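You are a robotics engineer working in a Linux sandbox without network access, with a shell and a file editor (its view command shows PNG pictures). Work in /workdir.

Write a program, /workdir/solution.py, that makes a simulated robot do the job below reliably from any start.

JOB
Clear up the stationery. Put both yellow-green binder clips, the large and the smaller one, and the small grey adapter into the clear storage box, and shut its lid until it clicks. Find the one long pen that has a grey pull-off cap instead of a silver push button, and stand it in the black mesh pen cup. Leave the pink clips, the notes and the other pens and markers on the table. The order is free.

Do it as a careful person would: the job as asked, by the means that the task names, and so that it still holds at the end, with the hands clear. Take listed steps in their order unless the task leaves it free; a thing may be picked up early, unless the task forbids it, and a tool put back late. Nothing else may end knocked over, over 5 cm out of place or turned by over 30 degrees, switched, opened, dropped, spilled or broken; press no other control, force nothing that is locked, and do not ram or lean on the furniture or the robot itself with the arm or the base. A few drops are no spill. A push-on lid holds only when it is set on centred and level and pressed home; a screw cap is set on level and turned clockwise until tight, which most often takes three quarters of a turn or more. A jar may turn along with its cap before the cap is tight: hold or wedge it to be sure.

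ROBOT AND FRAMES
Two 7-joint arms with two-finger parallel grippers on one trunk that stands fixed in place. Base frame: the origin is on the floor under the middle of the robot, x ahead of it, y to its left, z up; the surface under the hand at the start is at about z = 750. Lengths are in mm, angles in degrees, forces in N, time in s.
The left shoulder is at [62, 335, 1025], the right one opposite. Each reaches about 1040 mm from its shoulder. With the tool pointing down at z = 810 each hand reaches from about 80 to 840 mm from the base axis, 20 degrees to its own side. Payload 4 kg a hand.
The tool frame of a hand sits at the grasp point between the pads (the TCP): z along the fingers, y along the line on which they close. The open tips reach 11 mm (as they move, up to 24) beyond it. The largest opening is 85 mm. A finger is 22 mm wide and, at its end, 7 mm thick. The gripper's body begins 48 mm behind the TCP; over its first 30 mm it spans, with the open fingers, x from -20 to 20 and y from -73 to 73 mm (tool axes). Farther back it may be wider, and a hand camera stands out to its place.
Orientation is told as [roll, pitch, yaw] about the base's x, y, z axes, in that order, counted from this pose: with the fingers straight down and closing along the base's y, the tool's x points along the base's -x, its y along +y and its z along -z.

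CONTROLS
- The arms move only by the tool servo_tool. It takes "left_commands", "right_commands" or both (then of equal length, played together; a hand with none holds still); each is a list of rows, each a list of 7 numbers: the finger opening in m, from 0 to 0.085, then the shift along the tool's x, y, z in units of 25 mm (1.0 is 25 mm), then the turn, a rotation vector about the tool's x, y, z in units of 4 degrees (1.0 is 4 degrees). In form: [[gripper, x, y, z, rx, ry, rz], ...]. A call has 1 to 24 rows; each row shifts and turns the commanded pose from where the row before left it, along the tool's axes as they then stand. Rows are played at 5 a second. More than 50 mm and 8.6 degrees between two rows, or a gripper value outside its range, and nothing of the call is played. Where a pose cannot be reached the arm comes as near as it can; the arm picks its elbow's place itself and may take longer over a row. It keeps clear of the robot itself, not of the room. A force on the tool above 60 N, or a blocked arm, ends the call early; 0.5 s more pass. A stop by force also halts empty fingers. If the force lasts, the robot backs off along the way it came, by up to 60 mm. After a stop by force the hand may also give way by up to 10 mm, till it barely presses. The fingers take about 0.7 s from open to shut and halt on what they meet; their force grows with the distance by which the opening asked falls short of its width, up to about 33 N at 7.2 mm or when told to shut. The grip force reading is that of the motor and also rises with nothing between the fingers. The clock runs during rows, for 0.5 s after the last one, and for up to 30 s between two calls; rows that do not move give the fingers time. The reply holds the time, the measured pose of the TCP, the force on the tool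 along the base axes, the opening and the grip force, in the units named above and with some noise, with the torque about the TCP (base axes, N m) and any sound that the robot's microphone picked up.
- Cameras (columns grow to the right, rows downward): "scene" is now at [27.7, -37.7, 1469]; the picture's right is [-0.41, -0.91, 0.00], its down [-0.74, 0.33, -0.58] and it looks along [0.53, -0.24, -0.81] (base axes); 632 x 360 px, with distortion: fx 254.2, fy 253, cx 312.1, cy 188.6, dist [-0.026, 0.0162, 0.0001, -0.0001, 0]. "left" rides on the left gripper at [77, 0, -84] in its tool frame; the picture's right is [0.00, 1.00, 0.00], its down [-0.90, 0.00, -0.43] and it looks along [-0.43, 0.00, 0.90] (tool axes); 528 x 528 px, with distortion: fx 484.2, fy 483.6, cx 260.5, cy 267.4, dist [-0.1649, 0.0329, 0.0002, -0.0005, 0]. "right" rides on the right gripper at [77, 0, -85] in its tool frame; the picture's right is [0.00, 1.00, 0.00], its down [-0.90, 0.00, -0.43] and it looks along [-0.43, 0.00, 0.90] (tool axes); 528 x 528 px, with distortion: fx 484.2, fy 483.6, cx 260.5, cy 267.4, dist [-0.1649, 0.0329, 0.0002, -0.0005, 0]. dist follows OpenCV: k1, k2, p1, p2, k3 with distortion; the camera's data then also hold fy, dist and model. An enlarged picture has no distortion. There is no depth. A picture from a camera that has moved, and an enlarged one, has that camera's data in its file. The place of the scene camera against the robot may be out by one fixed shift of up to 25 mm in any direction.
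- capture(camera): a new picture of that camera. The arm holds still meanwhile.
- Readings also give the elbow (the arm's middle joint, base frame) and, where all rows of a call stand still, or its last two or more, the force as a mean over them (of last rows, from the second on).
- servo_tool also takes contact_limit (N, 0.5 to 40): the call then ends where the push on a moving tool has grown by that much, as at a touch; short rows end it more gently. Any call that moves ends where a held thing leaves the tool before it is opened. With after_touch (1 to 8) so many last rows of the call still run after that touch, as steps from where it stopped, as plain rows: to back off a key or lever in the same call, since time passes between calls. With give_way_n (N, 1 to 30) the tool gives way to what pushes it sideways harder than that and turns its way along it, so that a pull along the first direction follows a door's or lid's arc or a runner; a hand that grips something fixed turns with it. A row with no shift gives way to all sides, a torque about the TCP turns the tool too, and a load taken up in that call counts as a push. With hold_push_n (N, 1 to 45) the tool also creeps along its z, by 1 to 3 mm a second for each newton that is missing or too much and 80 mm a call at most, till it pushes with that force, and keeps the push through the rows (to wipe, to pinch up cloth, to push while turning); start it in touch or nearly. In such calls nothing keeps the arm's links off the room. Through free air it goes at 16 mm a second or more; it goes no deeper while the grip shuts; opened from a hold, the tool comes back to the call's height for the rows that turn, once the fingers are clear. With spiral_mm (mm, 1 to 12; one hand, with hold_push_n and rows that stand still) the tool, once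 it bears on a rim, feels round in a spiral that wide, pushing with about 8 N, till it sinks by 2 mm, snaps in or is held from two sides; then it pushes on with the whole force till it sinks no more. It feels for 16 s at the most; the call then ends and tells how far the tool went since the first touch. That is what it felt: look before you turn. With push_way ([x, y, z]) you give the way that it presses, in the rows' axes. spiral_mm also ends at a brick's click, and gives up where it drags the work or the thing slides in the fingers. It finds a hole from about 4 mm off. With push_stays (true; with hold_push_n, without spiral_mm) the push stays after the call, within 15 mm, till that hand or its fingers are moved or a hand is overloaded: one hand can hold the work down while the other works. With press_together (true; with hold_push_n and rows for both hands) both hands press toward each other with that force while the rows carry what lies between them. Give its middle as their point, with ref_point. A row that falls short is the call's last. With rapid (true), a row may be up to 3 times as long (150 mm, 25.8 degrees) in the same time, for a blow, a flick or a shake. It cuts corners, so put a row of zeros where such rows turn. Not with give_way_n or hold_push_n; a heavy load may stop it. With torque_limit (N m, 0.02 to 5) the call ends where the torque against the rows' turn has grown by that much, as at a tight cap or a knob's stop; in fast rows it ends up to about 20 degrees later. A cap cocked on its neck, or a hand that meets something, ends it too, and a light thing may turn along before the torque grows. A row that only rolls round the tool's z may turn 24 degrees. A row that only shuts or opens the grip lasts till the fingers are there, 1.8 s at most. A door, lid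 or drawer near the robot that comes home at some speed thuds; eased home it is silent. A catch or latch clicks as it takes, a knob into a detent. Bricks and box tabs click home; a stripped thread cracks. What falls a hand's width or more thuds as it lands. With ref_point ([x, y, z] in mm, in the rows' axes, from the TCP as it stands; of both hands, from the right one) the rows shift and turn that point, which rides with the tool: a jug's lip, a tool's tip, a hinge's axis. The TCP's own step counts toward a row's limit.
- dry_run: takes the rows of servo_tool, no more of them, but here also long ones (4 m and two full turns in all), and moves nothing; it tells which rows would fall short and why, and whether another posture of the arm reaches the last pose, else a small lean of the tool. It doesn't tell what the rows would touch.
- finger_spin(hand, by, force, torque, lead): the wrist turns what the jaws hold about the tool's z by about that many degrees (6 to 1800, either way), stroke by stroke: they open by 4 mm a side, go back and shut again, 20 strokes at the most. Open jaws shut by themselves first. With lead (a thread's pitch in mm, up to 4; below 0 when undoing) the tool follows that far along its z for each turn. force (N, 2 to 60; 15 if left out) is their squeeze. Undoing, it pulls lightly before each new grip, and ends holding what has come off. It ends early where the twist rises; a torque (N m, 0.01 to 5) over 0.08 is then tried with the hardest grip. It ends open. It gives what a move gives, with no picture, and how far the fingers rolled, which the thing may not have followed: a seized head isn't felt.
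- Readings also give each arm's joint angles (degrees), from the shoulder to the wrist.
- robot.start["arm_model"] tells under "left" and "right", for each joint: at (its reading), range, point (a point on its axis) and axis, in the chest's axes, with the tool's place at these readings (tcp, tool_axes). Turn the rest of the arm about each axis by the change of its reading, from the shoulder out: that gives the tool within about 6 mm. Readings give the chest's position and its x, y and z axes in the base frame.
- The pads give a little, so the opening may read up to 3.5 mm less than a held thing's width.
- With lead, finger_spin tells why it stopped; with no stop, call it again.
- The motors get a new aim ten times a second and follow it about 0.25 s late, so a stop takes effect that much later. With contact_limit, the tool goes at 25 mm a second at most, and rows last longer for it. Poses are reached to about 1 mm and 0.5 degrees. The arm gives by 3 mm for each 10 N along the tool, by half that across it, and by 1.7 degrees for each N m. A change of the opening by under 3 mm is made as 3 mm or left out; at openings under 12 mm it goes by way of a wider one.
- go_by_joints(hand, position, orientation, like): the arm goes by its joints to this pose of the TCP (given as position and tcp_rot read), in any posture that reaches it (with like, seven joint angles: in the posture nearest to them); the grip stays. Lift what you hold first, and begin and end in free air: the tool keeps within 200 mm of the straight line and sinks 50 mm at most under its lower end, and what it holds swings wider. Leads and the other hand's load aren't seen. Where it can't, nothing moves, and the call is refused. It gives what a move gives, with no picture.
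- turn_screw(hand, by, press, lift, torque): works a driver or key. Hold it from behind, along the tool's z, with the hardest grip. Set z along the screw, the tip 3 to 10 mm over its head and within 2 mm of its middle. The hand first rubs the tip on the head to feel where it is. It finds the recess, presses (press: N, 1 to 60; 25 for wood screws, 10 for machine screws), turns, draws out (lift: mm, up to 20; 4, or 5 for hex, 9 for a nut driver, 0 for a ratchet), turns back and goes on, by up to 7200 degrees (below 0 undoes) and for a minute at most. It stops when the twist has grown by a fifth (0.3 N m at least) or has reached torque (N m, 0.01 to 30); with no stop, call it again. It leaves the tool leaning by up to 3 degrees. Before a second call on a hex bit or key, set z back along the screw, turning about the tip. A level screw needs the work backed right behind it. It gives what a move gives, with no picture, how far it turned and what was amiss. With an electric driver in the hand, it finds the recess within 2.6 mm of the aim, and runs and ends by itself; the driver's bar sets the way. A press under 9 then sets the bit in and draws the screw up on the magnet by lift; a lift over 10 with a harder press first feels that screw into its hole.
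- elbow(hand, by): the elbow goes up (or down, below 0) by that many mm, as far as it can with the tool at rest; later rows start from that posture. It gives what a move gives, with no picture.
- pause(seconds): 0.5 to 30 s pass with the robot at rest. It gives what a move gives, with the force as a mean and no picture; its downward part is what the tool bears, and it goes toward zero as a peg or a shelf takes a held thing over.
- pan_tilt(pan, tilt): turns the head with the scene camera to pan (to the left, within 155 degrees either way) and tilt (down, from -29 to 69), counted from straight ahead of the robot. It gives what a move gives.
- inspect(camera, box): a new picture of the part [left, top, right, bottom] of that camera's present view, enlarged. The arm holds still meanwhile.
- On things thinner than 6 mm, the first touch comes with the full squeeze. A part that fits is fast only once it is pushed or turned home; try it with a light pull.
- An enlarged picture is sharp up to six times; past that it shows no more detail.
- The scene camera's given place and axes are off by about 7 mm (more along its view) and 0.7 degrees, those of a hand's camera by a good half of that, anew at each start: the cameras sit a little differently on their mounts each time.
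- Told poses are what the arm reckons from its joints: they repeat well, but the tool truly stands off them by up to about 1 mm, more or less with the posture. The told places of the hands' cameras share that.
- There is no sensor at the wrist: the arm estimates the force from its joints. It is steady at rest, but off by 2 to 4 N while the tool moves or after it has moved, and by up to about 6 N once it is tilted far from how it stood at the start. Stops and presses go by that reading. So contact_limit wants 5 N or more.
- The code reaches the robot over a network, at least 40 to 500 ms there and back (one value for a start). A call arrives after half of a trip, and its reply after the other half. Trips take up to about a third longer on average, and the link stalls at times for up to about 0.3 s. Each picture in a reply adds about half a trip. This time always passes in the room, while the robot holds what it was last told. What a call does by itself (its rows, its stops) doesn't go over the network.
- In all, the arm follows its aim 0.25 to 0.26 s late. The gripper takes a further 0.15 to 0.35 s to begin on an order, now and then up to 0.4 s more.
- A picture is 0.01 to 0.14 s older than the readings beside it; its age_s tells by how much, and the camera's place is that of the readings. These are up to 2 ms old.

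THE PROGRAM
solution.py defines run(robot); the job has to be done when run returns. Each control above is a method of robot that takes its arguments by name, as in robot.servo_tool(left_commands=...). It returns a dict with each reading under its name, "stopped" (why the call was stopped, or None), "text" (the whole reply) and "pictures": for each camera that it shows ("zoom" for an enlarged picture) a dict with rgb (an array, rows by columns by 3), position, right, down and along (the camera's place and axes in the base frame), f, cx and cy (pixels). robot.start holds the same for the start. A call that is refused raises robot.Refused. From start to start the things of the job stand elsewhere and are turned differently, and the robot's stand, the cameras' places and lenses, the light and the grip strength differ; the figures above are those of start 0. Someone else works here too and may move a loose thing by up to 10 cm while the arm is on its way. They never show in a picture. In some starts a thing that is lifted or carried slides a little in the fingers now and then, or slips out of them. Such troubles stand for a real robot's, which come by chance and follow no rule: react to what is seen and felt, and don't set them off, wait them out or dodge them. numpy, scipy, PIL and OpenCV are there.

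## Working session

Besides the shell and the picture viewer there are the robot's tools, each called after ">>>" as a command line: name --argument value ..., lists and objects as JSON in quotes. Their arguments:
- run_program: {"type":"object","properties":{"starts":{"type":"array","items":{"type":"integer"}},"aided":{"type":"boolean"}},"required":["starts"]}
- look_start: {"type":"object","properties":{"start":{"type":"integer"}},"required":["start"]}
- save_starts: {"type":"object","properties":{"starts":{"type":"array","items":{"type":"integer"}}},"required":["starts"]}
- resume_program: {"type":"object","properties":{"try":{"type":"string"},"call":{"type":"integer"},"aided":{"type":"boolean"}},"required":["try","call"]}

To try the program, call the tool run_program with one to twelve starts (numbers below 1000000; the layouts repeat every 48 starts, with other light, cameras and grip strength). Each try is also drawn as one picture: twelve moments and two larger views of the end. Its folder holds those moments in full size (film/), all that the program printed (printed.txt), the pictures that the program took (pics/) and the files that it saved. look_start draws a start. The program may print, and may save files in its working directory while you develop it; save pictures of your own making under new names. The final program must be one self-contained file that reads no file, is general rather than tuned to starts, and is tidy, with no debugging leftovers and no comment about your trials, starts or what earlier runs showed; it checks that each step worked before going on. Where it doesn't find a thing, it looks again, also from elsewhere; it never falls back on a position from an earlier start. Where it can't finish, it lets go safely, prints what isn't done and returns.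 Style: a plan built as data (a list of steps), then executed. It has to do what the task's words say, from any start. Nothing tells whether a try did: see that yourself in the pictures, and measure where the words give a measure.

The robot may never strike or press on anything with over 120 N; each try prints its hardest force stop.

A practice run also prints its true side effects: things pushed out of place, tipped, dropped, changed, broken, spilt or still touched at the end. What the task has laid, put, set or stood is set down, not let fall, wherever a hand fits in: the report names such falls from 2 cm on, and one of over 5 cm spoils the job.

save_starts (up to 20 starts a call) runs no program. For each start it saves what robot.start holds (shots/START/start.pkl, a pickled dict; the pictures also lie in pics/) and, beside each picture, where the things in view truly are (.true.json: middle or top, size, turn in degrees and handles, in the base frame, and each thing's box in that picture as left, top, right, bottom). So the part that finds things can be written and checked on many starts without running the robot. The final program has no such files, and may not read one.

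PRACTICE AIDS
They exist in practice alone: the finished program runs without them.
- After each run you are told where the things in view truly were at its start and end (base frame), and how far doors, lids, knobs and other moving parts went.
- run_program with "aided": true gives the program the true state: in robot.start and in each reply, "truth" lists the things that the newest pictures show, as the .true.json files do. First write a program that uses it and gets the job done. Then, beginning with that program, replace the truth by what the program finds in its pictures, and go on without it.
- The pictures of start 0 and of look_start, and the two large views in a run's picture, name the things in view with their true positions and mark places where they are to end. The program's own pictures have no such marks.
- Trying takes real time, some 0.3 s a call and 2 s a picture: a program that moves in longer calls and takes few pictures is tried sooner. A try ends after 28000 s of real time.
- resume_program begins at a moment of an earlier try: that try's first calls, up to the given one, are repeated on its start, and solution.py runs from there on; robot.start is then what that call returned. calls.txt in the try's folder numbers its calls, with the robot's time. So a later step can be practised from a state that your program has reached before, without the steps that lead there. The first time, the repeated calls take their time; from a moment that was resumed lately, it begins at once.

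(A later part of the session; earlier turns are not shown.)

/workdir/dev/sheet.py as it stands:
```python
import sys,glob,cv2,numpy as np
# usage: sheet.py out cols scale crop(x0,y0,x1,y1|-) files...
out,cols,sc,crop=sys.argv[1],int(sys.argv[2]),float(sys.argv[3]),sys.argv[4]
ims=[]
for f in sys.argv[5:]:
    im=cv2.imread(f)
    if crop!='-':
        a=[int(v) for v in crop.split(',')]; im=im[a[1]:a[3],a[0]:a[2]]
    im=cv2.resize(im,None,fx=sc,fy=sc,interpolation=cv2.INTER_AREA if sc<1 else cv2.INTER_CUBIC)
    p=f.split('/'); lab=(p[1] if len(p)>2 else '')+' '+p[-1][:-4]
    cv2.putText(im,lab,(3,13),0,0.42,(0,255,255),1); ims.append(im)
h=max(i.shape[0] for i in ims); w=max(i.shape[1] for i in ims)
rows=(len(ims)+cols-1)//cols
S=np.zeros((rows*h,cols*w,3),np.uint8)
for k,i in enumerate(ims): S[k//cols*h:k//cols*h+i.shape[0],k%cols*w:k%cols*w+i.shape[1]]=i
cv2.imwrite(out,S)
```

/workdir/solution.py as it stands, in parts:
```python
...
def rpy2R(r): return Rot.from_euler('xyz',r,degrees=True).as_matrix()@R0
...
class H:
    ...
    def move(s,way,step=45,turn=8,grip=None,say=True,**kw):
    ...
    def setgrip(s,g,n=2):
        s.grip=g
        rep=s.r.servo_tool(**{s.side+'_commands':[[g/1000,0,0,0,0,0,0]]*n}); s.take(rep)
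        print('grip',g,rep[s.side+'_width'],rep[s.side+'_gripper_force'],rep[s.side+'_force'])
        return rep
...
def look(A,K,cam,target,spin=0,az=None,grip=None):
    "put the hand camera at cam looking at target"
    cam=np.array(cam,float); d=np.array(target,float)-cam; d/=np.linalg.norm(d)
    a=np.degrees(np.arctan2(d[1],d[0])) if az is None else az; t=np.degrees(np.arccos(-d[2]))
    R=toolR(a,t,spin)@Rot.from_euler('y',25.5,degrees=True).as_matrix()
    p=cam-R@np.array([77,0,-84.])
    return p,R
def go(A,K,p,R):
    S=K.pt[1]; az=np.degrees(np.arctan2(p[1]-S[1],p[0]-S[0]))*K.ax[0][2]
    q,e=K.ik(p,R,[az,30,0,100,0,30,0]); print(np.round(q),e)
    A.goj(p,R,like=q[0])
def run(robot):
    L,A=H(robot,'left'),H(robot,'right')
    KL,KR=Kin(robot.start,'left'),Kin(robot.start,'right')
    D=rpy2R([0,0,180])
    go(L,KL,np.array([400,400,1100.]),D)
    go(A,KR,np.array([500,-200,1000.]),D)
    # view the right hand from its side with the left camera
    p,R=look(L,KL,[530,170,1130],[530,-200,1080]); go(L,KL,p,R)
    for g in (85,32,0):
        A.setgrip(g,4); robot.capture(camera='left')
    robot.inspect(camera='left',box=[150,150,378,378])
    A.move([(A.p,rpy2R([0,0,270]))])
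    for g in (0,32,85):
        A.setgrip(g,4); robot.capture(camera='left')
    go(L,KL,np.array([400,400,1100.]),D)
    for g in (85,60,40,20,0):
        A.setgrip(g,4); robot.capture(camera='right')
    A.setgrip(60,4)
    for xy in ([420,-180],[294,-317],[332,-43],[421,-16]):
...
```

>>> run_program --starts '[0]'

```text
start 0: the program crashed; ended at 18 s after 3 calls; force stops 0; side effects: none; picture: runs/005_start0/film.png
truly, at the start (base frame, mm): large binder clip middle [332.0, -43.0, 754.0], turned 98.0 degrees; storage box middle [717.0, -109.0, 798.0], turned 41.0 degrees; medium binder clip middle [421.0, -16.0, 753.0], turned -85.0 degrees; adapter middle [294.0, -317.0, 756.0], turned -141.0 degrees; storage box lid middle [826.0, -14.0, 827.0], turned to 182.3 degrees (shut 0.0, open 182.0); capped pen middle [420.0, -185.0, 755.0], turned 0.0 degrees; pen cup middle [317.0, 80.0, 799.0], turned -150.0 degrees; medium green clip jaw middle [421.0, -17.0, 756.0], turned to -0.0 degrees (shut 0.0, open 36.0); black pen button middle [572.0, 128.0, 756.0], slid to -0.0 (shut 0.0, open 7.0); upper medium green clip handle middle [423.0, -40.0, 754.0], turned to -0.0 degrees (shut 0.0, open 163.0); lower medium green clip handle middle [423.0, -40.0, 751.0], turned to -0.0 degrees (shut 0.0, open 163.0); upper large green clip handle middle [327.0, -13.0, 754.0], turned to -0.0 degrees (shut 0.0, open 162.0); lower large green clip handle middle [327.0, -13.0, 752.0], turned to -0.0 degrees (shut 0.0, open 162.0); large green clip jaw middle [331.0, -41.0, 758.0], turned to -0.0 degrees (shut 0.0, open 36.0); memo note middle [607.0, 143.0, 750.0], its own corners [[588.0, 93.0, 750.0], [658.0, 124.0, 750.0], [627.0, 193.0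, 750.0], [557.0, 163.0, 750.0]], 100% lying open; gel pen middle [638.0, 158.0, 755.0], turned 113.0 degrees
truly, at the end (base frame, mm): large binder clip middle [332.0, -43.0, 754.0], turned 98.0 degrees; storage box middle [717.0, -109.0, 798.0], turned 41.0 degrees; medium binder clip middle [421.0, -16.0, 753.0], turned -85.0 degrees; adapter middle [294.0, -317.0, 756.0], turned -141.0 degrees; storage box lid middle [826.0, -14.0, 827.0], turned to 182.3 degrees (shut 0.0, open 182.0); capped pen middle [420.0, -185.0, 755.0], turned 0.0 degrees; pen cup middle [317.0, 80.0, 799.0], turned -150.0 degrees; pen cap middle [421.0, -129.0, 755.0], turned 0.0 degrees; upper medium green clip handle middle [423.0, -40.0, 754.0], turned to -0.0 degrees (shut 0.0, open 163.0); lower medium green clip handle middle [423.0, -40.0, 751.0], turned to -0.0 degrees (shut 0.0, open 163.0); medium green clip jaw middle [421.0, -17.0, 756.0], turned to -0.0 degrees (shut 0.0, open 36.0); phone middle [590.0, -382.0, 754.0], turned 84.0 degrees; large green clip jaw middle [331.0, -41.0, 758.0], turned to -0.0 degrees (shut 0.0, open 36.0); upper large green clip handle middle [327.0, -13.0, 754.0], turned to -0.0 degrees (shut 0.0, open 162.0); lower large green clip handle middle [327.0, -13.0, 752.0], turned to -0.0 degrees (shut 0.0, open 162.0); black pen refill middle [610.0, 331.0, 753.0], slid to -0.0 (shut 0.0, open 7.0)
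truly, parts that move: storage box lid turns from 0 (shut) to 182 (open) degrees: 182.3 at the start, 182.3 to 182.3 on the way, 182.3 at the end; medium green clip jaw turns from 0 (shut) to 36 (open) degrees: -0 at the start, -0 to -0 on the way, -0 at the end; black pen button slides from 0 (shut) to 7 (open) mm: -0 at the start, -0 to -0 on the way, -0 at the end; upper medium green clip handle turns from 0 (shut) to 163 (open) degrees: -0 at the start, -0 to -0 on the way, -0 at the end; lower medium green clip handle turns from 0 (shut) to 163 (open) degrees: -0 at the start, -0 to -0 on the way, -0 at the end; upper large green clip handle turns from 0 (shut) to 162 (open) degrees: -0 at the start, -0 to -0 on the way, -0 at the end; lower large green clip handle turns from 0 (shut) to 162 (open) degrees: -0 at the start, -0 to -0 on the way, -0 at the end; large green clip jaw turns from 0 (shut) to 36 (open) degrees: -0 at the start, -0 to -0 on the way, -0 at the end
[[-12.   5.   0.  92.   0.  84.  12.]] [1.57710361e-15]
goj left [ 400.  400. 1100.] [ 400.1  399.9 1100.1] [-8.6, 4.7, 3.4, 91.6, -0.2, 83.8, 12.3] None 7.5
[[ 16.  23.   0.  87.  -0.  71. -16.]] [2.31585057e-15]
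goj right [ 500. -200. 1000.] [ 499.4 -200.1 1000.4] [16.2, 22.5, 0.0, 86.8, -0.1, 70.6, -16.2] None 16.8
[[ -4.  54.   0. 102. -94. 108. 154.]] [9.32181933e-16]
Traceback (most recent call last):
  File "solution.py", line 89, in run
    p,R=look(L,KL,[530,170,1130],[530,-200,1080]); go(L,KL,p,R)
                                                   ~~^^^^^^^^^^
  File "solution.py", line 81, in go
    A.goj(p,R,like=q[0])
    ~~~~~^^^^^^^^^^^^^^^
  File "solution.py", line 39, in goj
    rep=s.r.go_by_joints(hand=s.side,position=[float(v) for v in p],orientation=[float(v) for v in R2rpy(R)],**kw); s.take(rep)
Refused: it found no way there; nothing moved
```

```bash
cd /workdir; python3 - <<'E'
s=open('solution.py').read()
s=s.replace("p,R=look(L,KL,[530,170,1130],[530,-200,1080]); go(L,KL,p,R)","L.move([(L.p,rpy2R([0,0,90]))]); p,R=look(L,KL,[530,130,1120],[530,-200,1080],spin=180); L.move([(p,R)]); L.move([(p,R)])")
s=s.replace("""        A.setgrip(g,4); robot.capture(camera='left')
    go(L,KL,np.array([400,400,1100.]),D)""","""        A.setgrip(g,4); robot.capture(camera='left')
    L.move([(np.array([400,400,1100.]),D)])""")
s=s.replace("go(L,KL,np.array([400,400,1100.]),D)\n    go(A","go(L,KL,np.array([450,330,1100.]),rpy2R([0,0,90]))\n    go(A")
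open('solution.py','w').write(s)
E
```

```text
(no output)
```

>>> run_program --starts '[0]' --aided true

```text
start 0: the program ran to its end; ended at 110 s after 57 calls; force stops 0; side effects: none; picture: runs/006_start0/film.png
truly, at the start (base frame, mm): large binder clip middle [332.0, -43.0, 754.0], turned 98.0 degrees; storage box middle [717.0, -109.0, 798.0], turned 41.0 degrees; medium binder clip middle [421.0, -16.0, 753.0], turned -85.0 degrees; adapter middle [294.0, -317.0, 756.0], turned -141.0 degrees; storage box lid middle [826.0, -14.0, 827.0], turned to 182.3 degrees (shut 0.0, open 182.0); capped pen middle [420.0, -185.0, 755.0], turned 0.0 degrees; pen cup middle [317.0, 80.0, 799.0], turned -150.0 degrees; medium green clip jaw middle [421.0, -17.0, 756.0], turned to -0.0 degrees (shut 0.0, open 36.0); black pen button middle [572.0, 128.0, 756.0], slid to -0.0 (shut 0.0, open 7.0); upper medium green clip handle middle [423.0, -40.0, 754.0], turned to -0.0 degrees (shut 0.0, open 163.0); lower medium green clip handle middle [423.0, -40.0, 751.0], turned to -0.0 degrees (shut 0.0, open 163.0); upper large green clip handle middle [327.0, -13.0, 754.0], turned to -0.0 degrees (shut 0.0, open 162.0); lower large green clip handle middle [327.0, -13.0, 752.0], turned to -0.0 degrees (shut 0.0, open 162.0); large green clip jaw middle [331.0, -41.0, 758.0], turned to -0.0 degrees (shut 0.0, open 36.0); memo note middle [607.0, 143.0, 750.0], its own corners [[588.0, 93.0, 750.0], [658.0, 124.0, 750.0], [627.0, 193.0, 750.0], [557.0, 163.0, 750.0]], 100% lying open; gel pen middle [638.0, 158.0, 755.0], turned 113.0 degrees
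truly, at the end (base frame, mm): storage box middle [717.0, -109.0, 798.0], turned 41.0 degrees; medium binder clip middle [421.0, -16.0, 753.0], turned -85.0 degrees; adapter middle [294.0, -317.0, 756.0], turned -141.0 degrees; storage box lid middle [826.0, -14.0, 827.0], turned to 182.3 degrees (shut 0.0, open 182.0); capped pen middle [420.0, -185.0, 755.0], turned 0.0 degrees; pen cup middle [317.0, 80.0, 799.0], turned -150.0 degrees; black pen button middle [572.0, 128.0, 756.0], slid to -0.0 (shut 0.0, open 7.0); memo note middle [607.0, 143.0, 750.0], its own corners [[588.0, 93.0, 750.0], [658.0, 124.0, 750.0], [627.0, 193.0, 750.0], [557.0, 163.0, 750.0]], 100% lying open; gel pen middle [638.0, 158.0, 755.0], turned 113.0 degrees; medium pink clip jaw middle [654.0, 185.0, 756.0], turned to -0.0 degrees (shut 0.0, open 36.0); medium binder clip middle [653.0, 184.0, 753.0], turned 58.0 degrees; memo note middle [643.0, 217.0, 751.0], its own corners [[678.0, 258.0, 750.0], [603.0, 252.0, 751.0], [609.0, 177.0, 756.0], [684.0, 182.0, 750.0]], 100% lying open; black pen button middle [681.0, 212.0, 772.0], slid to -0.0 (shut 0.0, open 7.0); memo note middle [596.0, 245.0, 750.0], its own corners [[628.0, 202.0, 750.0], [640.0, 277.0, 750.0], [564.0, 289.0, 750.0], [553.0, 214.0, 750.0]], 100% lying open; upper medium pink clip handle middle [666.0, 204.0, 754.0], turned to -0.0 degrees (shut 0.0, open 163.0); blue marker middle [682.0, 115.0, 755.0], turned -84.0 degrees
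truly, parts that move: storage box lid turns from 0 (shut) to 182 (open) degrees: 182.3 at the start, 182.3 to 182.3 on the way, 182.3 at the end; medium green clip jaw turns from 0 (shut) to 36 (open) degrees: -0 at the start, -0 to -0 on the way, -0 at the end; black pen button slides from 0 (shut) to 7 (open) mm: -0 at the start, -0 to -0 on the way, -0 at the end; upper medium green clip handle turns from 0 (shut) to 163 (open) degrees: -0 at the start, -0 to -0 on the way, -0 at the end; lower medium green clip handle turns from 0 (shut) to 163 (open) degrees: -0 at the start, -0 to -0 on the way, -0 at the end; upper large green clip handle turns from 0 (shut) to 162 (open) degrees: -0 at the start, -0 to -0 on the way, -0 at the end; lower large green clip handle turns from 0 (shut) to 162 (open) degrees: -0 at the start, -0 to -0 on the way, -0 at the end; large green clip jaw turns from 0 (shut) to 36 (open) degrees: -0 at the start, -0 to -0 on the way, -0 at the end
1.6, -1.3, -0.6]
grip 0 0.0 25.0 [1.5, -1.3, -0.5]
move right [ 499.6 -200.   999.8] -> [ 500.3 -199.7 1000.3] [0.0, 0.0, -89.9] F [1.3, -0.1, -0.8] w 0.0 stop None t 34.1 real 2.8 [] {}
grip 0 0.0 25.1 [1.2, -0.1, -0.9]
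grip 32 31.9 0.0 [1.4, -0.2, -0.8]
grip 85 84.7 0.0 [1.4, -0.1, -0.8]
move left [ 400.  400. 1100.] -> [ 398.8  400.8 1101.9] [-0.3, -0.2, 180.0] F [0.2, 0.2, -0.7] w 85.3 stop None t 46.4 real 2.3 [] {}
grip 85 84.7 0.1 [-0.3, -0.4, -1.2]
grip 60 59.7 0.0 [-0.4, -0.4, -1.3]
grip 40 39.7 0.0 [-0.3, -0.4, -1.2]
grip 20 19.7 0.0 [-0.4, -0.6, -1.3]
grip 0 0.0 26.2 [-0.3, -0.4, -1.2]
grip 60 60.3 0.1 [-0.4, -0.4, -1.2]
move right [ 420. -180.  860.] -> [ 419.2 -180.   860.5] [-0.2, -0.1, -170.2] F [-0.1, 0.0, -0.3] w 60.3 stop None t 66.3 real 2.3 [] {}
move right [ 420. -180.  900.] -> [ 420.2 -180.   900.9] [0.1, 0.1, -169.6] F [-0.5, 0.2, 0.0] w 60.3 stop None t 69.1 real 0.9 [] {}
move right [ 294. -317.  860.] -> [ 292.8 -316.6  859.6] [0.1, -0.2, -170.1] F [0.0, 0.3, -0.5] w 60.3 stop None t 71.4 real 1.7 [] {}
move right [ 294. -317.  900.] -> [ 294.2 -317.4  899.7] [0.1, 0.0, -170.2] F [0.5, 0.9, 0.3] w 60.3 stop None t 74.0 real 0.9 [] {}
move right [332. -43. 860.] -> [331.5 -42.6 860.5] [0.0, -0.1, -170.0] F [1.3, -0.8, -0.8] w 60.3 stop None t 76.7 real 1.7 [] {}
move right [332. -43. 900.] -> [332.6 -43.  900.5] [-0.1, 0.0, -170.1] F [0.3, -0.7, -0.4] w 60.3 stop None t 79.4 real 1.0 [] {}
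move right [421. -16. 860.] -> [421.3 -14.9 860.5] [-0.1, 0.0, -170.0] F [0.6, -0.4, -0.2] w 60.3 stop None t 81.2 real 1.1 [] {}
move right [421. -16. 900.] -> [420.  -16.7 899.7] [-0.1, 0.1, -170.0] F [-0.4, -0.7, -0.8] w 60.3 stop None t 83.8 real 0.9 [] {}
move right [ 400. -400. 1100.] -> [ 401.2 -401.3 1101. ] [-0.3, 0.1, -179.8] F [0.2, -0.7, -1.1] w 60.3 stop None t 86.8 real 1.9 [] {}
move left [660. 240. 950.] -> [660.7 239.4 949.3] [-0.1, -0.1, -179.9] F [-0.4, -0.8, 0.8] w 85.3 stop None t 89.4 real 1.8 [] {}
move left [317.  80. 960.] -> [316.8  80.3 961.2] [-0.1, 0.2, -179.9] F [-0.2, 0.5, 0.6] w 85.3 stop None t 93.1 real 1.8 [] {}
move left [ 400.  400. 1100.] -> [ 400.5  402.  1098.3] [0.5, -0.1, 180.0] F [-0.1, 0.4, 0.2] w 85.3 stop None t 96.3 real 1.7 [] {}
move right [ 526.7 -274.5  904.7] -> [ 526.3 -274.4  902.9] [1.7, 85.5, -137.4] F [3.8, -0.1, 0.7] w 60.3 stop None t 103.2 real 3.9 [] {}
move left [576.9 158.9 893.1] -> [579.  158.4 891.8] [-172.0, 88.9, -41.1] F [0.4, 0.0, -3.8] w 85.3 stop None t 109.1 real 3.4 [] {}
```

```bash
cd /workdir; d=runs/006_start0/pics; ls $d | grep png | tr '\n' ' '; python3 dev/sheet.py viz/a.png 3 1 - $(ls $d/*left.png | tail -n +2 | head -6);  python3 dev/sheet.py viz/b.png 4 0.75 - $(ls $d/*right.png | tail -n +7 | head -4) $(ls $d/*zoom.png | tail -n 4) $(ls $d/*left.png | tail -n 3) $(ls $d/*right.png | tail -n 1)
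```

```text
000_left.png 000_right.png 000_scene.png 009_left.png 012_left.png 014_left.png 015_zoom.png 019_left.png 021_left.png 024_left.png 028_right.png 030_right.png 033_right.png 036_right.png 038_right.png 042_right.png 043_zoom.png 047_right.png 048_zoom.png 052_right.png 053_zoom.png 056_right.png 058_zoom.png 063_left.png 066_left.png 070_right.png 073_left.png 
```

View /workdir/viz/a.png

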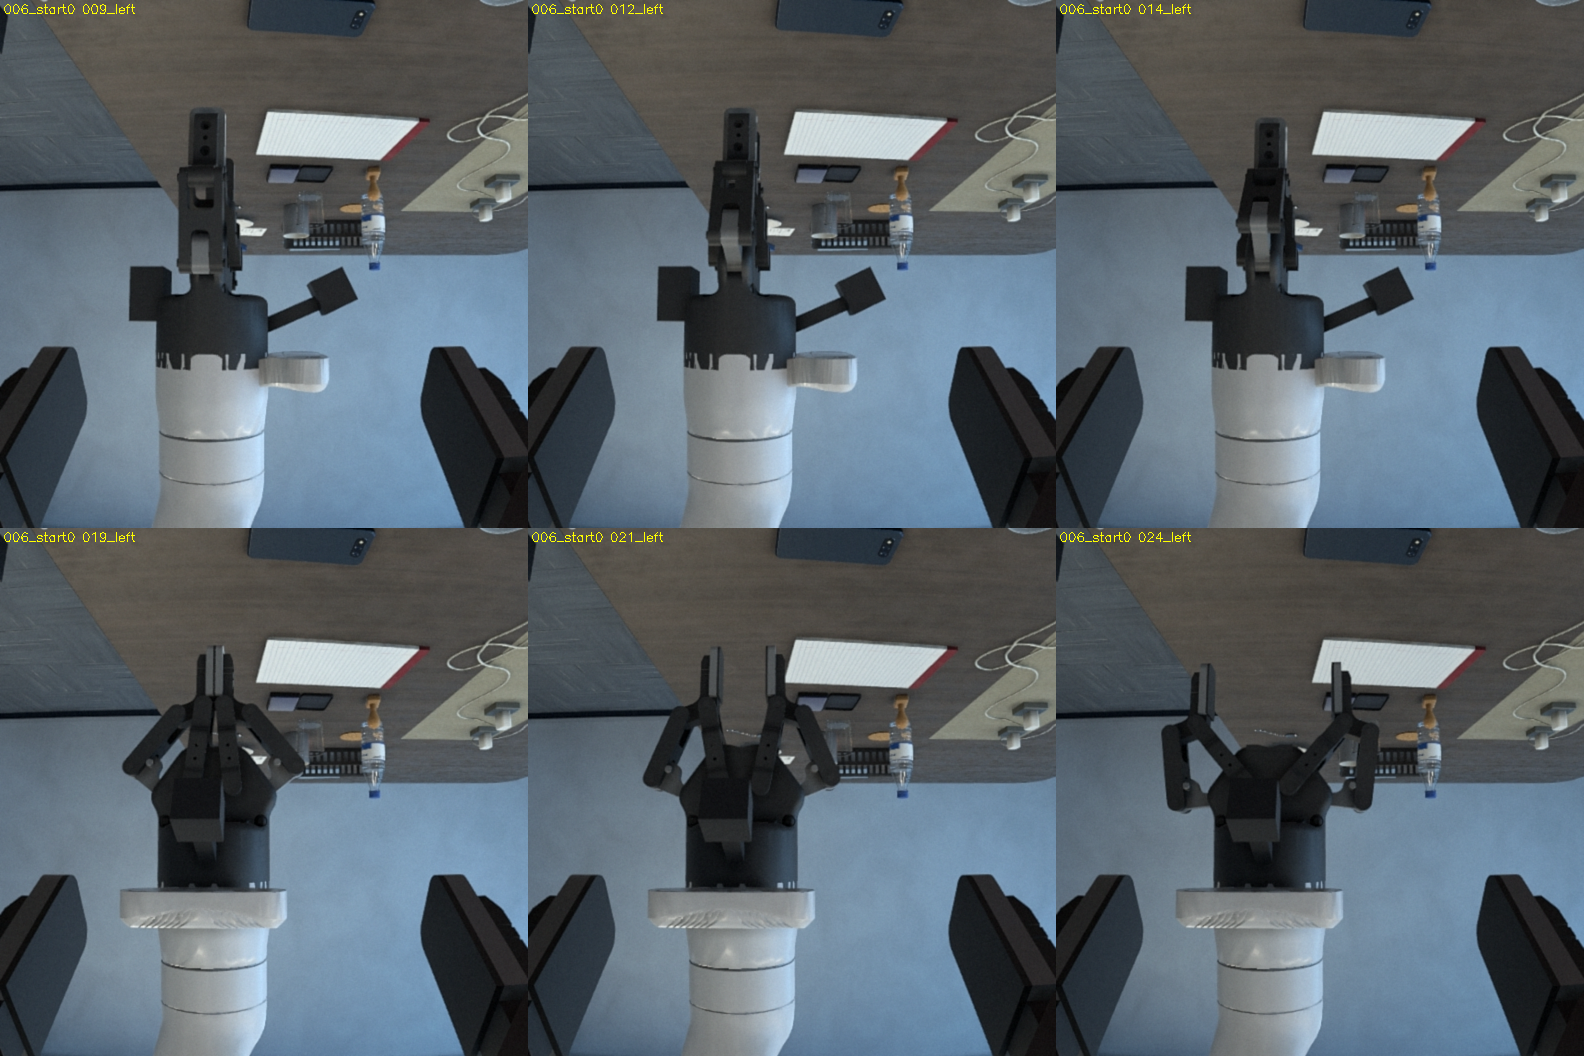

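View /workdir/viz/b.png

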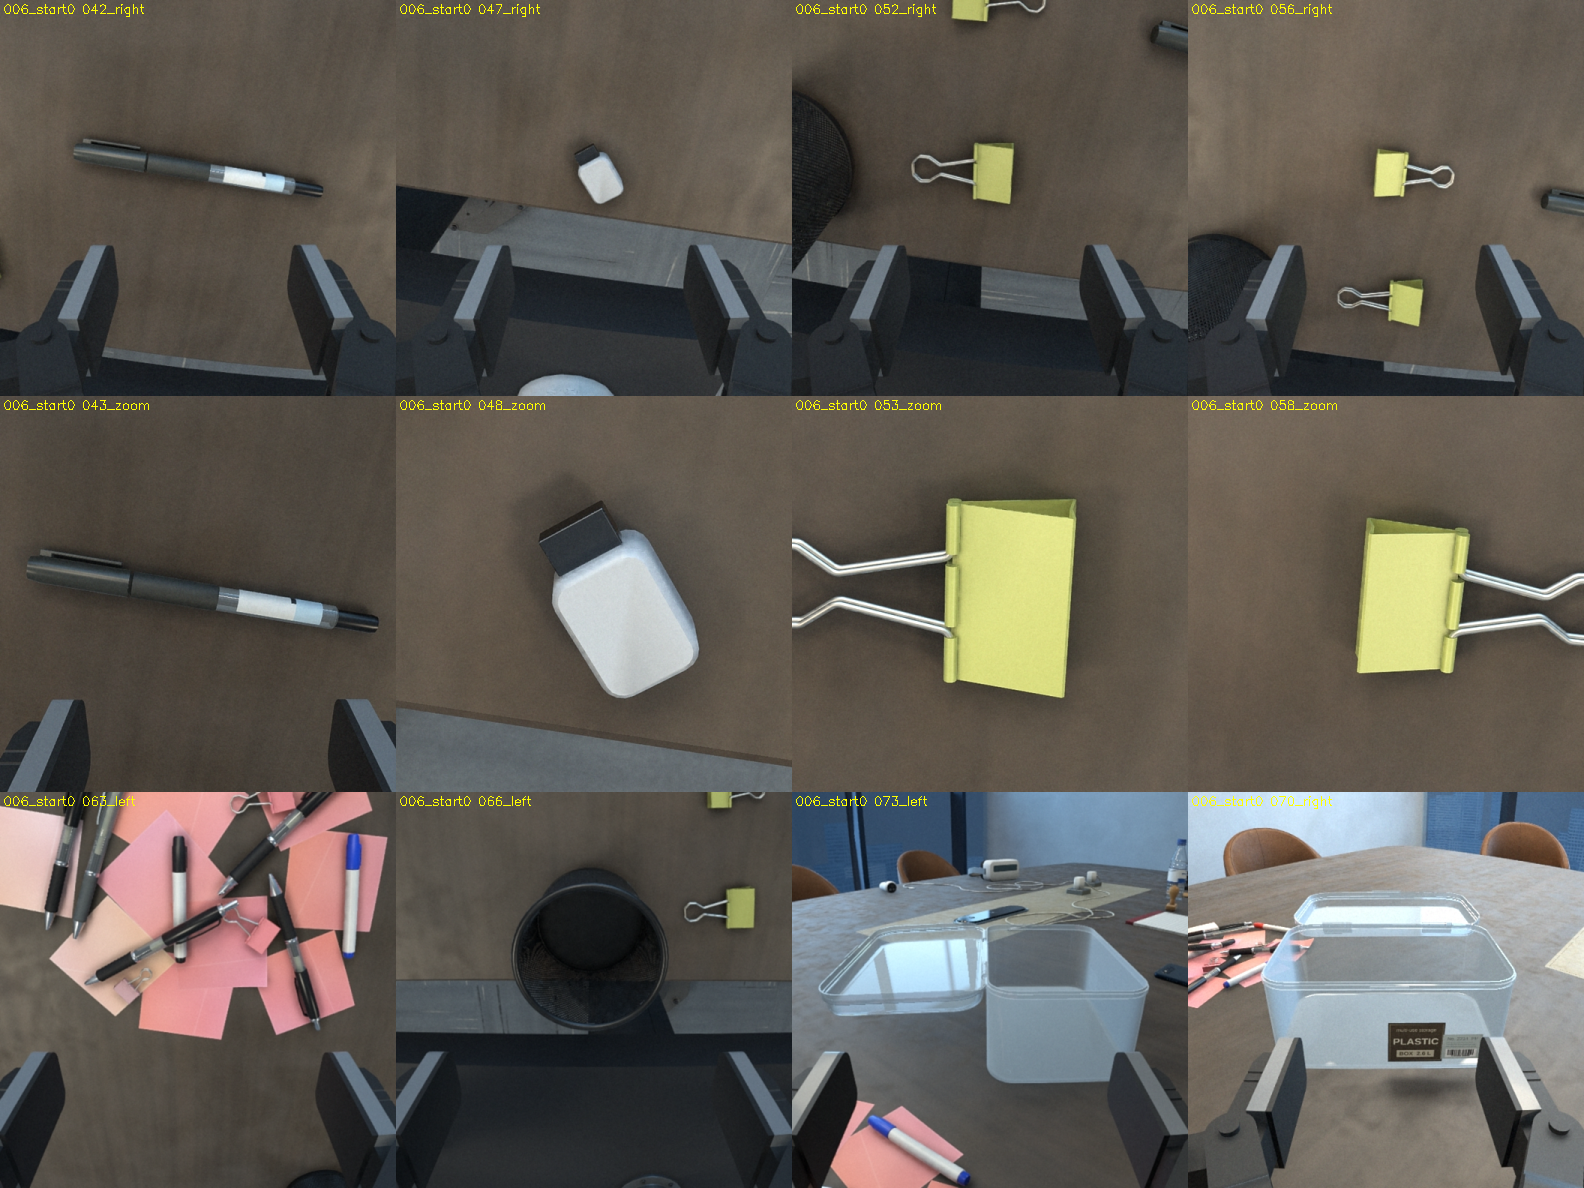

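```bash
cd /workdir; cat > dev/pics.py <<'E'
import json,cv2,numpy as np
def load(path):
    d=json.load(open(path[:-4]+'.json')); d['rgb']=cv2.imread(path)[:,:,::-1].copy()
    for k in('position','right','down','along'): d[k]=np.array(d[k],float)
    return d
def project(d,P):
    Q=P-d['position']; z=Q@d['along']; x=Q@d['right']/z; y=Q@d['down']/z
    if 'dist' in d:
        k1,k2,p1,p2,k3=d['dist']; r=x*x+y*y; g=1+r*(k1+r*(k2+r*k3))
        x,y=x*g+2*p1*x*y+p2*(r+2*x*x),y*g+p1*(r+2*y*y)+2*p2*x*y
    return np.stack([d['f']*x+d['cx'],d.get('fy',d['f'])*y+d['cy']],-1)
def plane(d,o,a,b,ra,rb,s,grid=20):
    A,B=np.meshgrid(np.arange(ra[0],ra[1],1/s),np.arange(rb[0],rb[1],1/s))
    uv=project(d,np.array(o)+A[...,None]*np.array(a)+B[...,None]*np.array(b)).astype(np.float32)
    im=cv2.remap(d['rgb'],uv[...,0],uv[...,1],cv2.INTER_CUBIC)[:,:,::-1].copy()
    if grid:
        ov=im.copy()
        for x in range(-400,400,grid):
            if ra[0]<=x<ra[1]: cv2.line(ov,(int((x-ra[0])*s),0),(int((x-ra[0])*s),9999),(0,255,255),1); cv2.putText(im,str(x),(int((x-ra[0])*s)+2,12),0,.35,(0,255,0))
            if rb[0]<=x<rb[1]: cv2.line(ov,(0,int((x-rb[0])*s)),(9999,int((x-rb[0])*s)),(0,255,255),1); cv2.putText(im,str(x),(2,int((x-rb[0])*s)-2),0,.35,(0,255,0))
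        im=cv2.addWeighted(im,.75,ov,.25,0)
    return im
E
cd dev; python3 - <<'E'
from pics import *
d='../runs/006_start0/pics/'
g=lambda n:(lambda p:(p.update(rgb=np.clip(255*(p['rgb']/255)**.6,0,255).astype(np.uint8)),p)[1])(load(d+n+'.png'))
o=[499.5,-200,1000.3]
a=plane(g('014_left'),o,[1,0,0],[0,0,-1],(-80,110),(-220,40),2.6)
b=plane(g('019_left'),o,[1,0,0],[0,0,-1],(-90,90),(-220,40),2.6)
c=plane(g('021_left'),o,[1,0,0],[0,0,-1],(-90,90),(-220,40),2.6)
cv2.imwrite('../viz/a.png',np.hstack([a,b,c]))
u=np.array([np.cos(np.radians(41)),np.sin(np.radians(41)),0]); v=np.array([-u[1],u[0],0])
p=load('../runs/003_start0/pics/009_right.png')
a=plane(p,[717,-109,845],u,v,(-100,240),(-130,130),2.4)
b=plane(p,[717,-109,752],u,v,(-100,100),(-130,130),2.4)
c=plane(load(d+'073_left.png'),np.array([717,-109,750])+105*v,-u,[0,0,-1],(-240,100),(-130,20),2.4)
e=plane(load(d+'070_right.png'),np.array([717,-109,750])-68*u,-v,[0,0,-1],(-130,130),(-130,20),2.4)
S=np.zeros((a.shape[0]+c.shape[0],1450,3),np.uint8); S[:a.shape[0],:a.shape[1]+b.shape[1]]=np.hstack([a,b]); S[a.shape[0]:,:c.shape[1]+e.shape[1]]=np.hstack([c,e])
cv2.imwrite('../viz/b.png',S)
E
```

```text
(no output)
```

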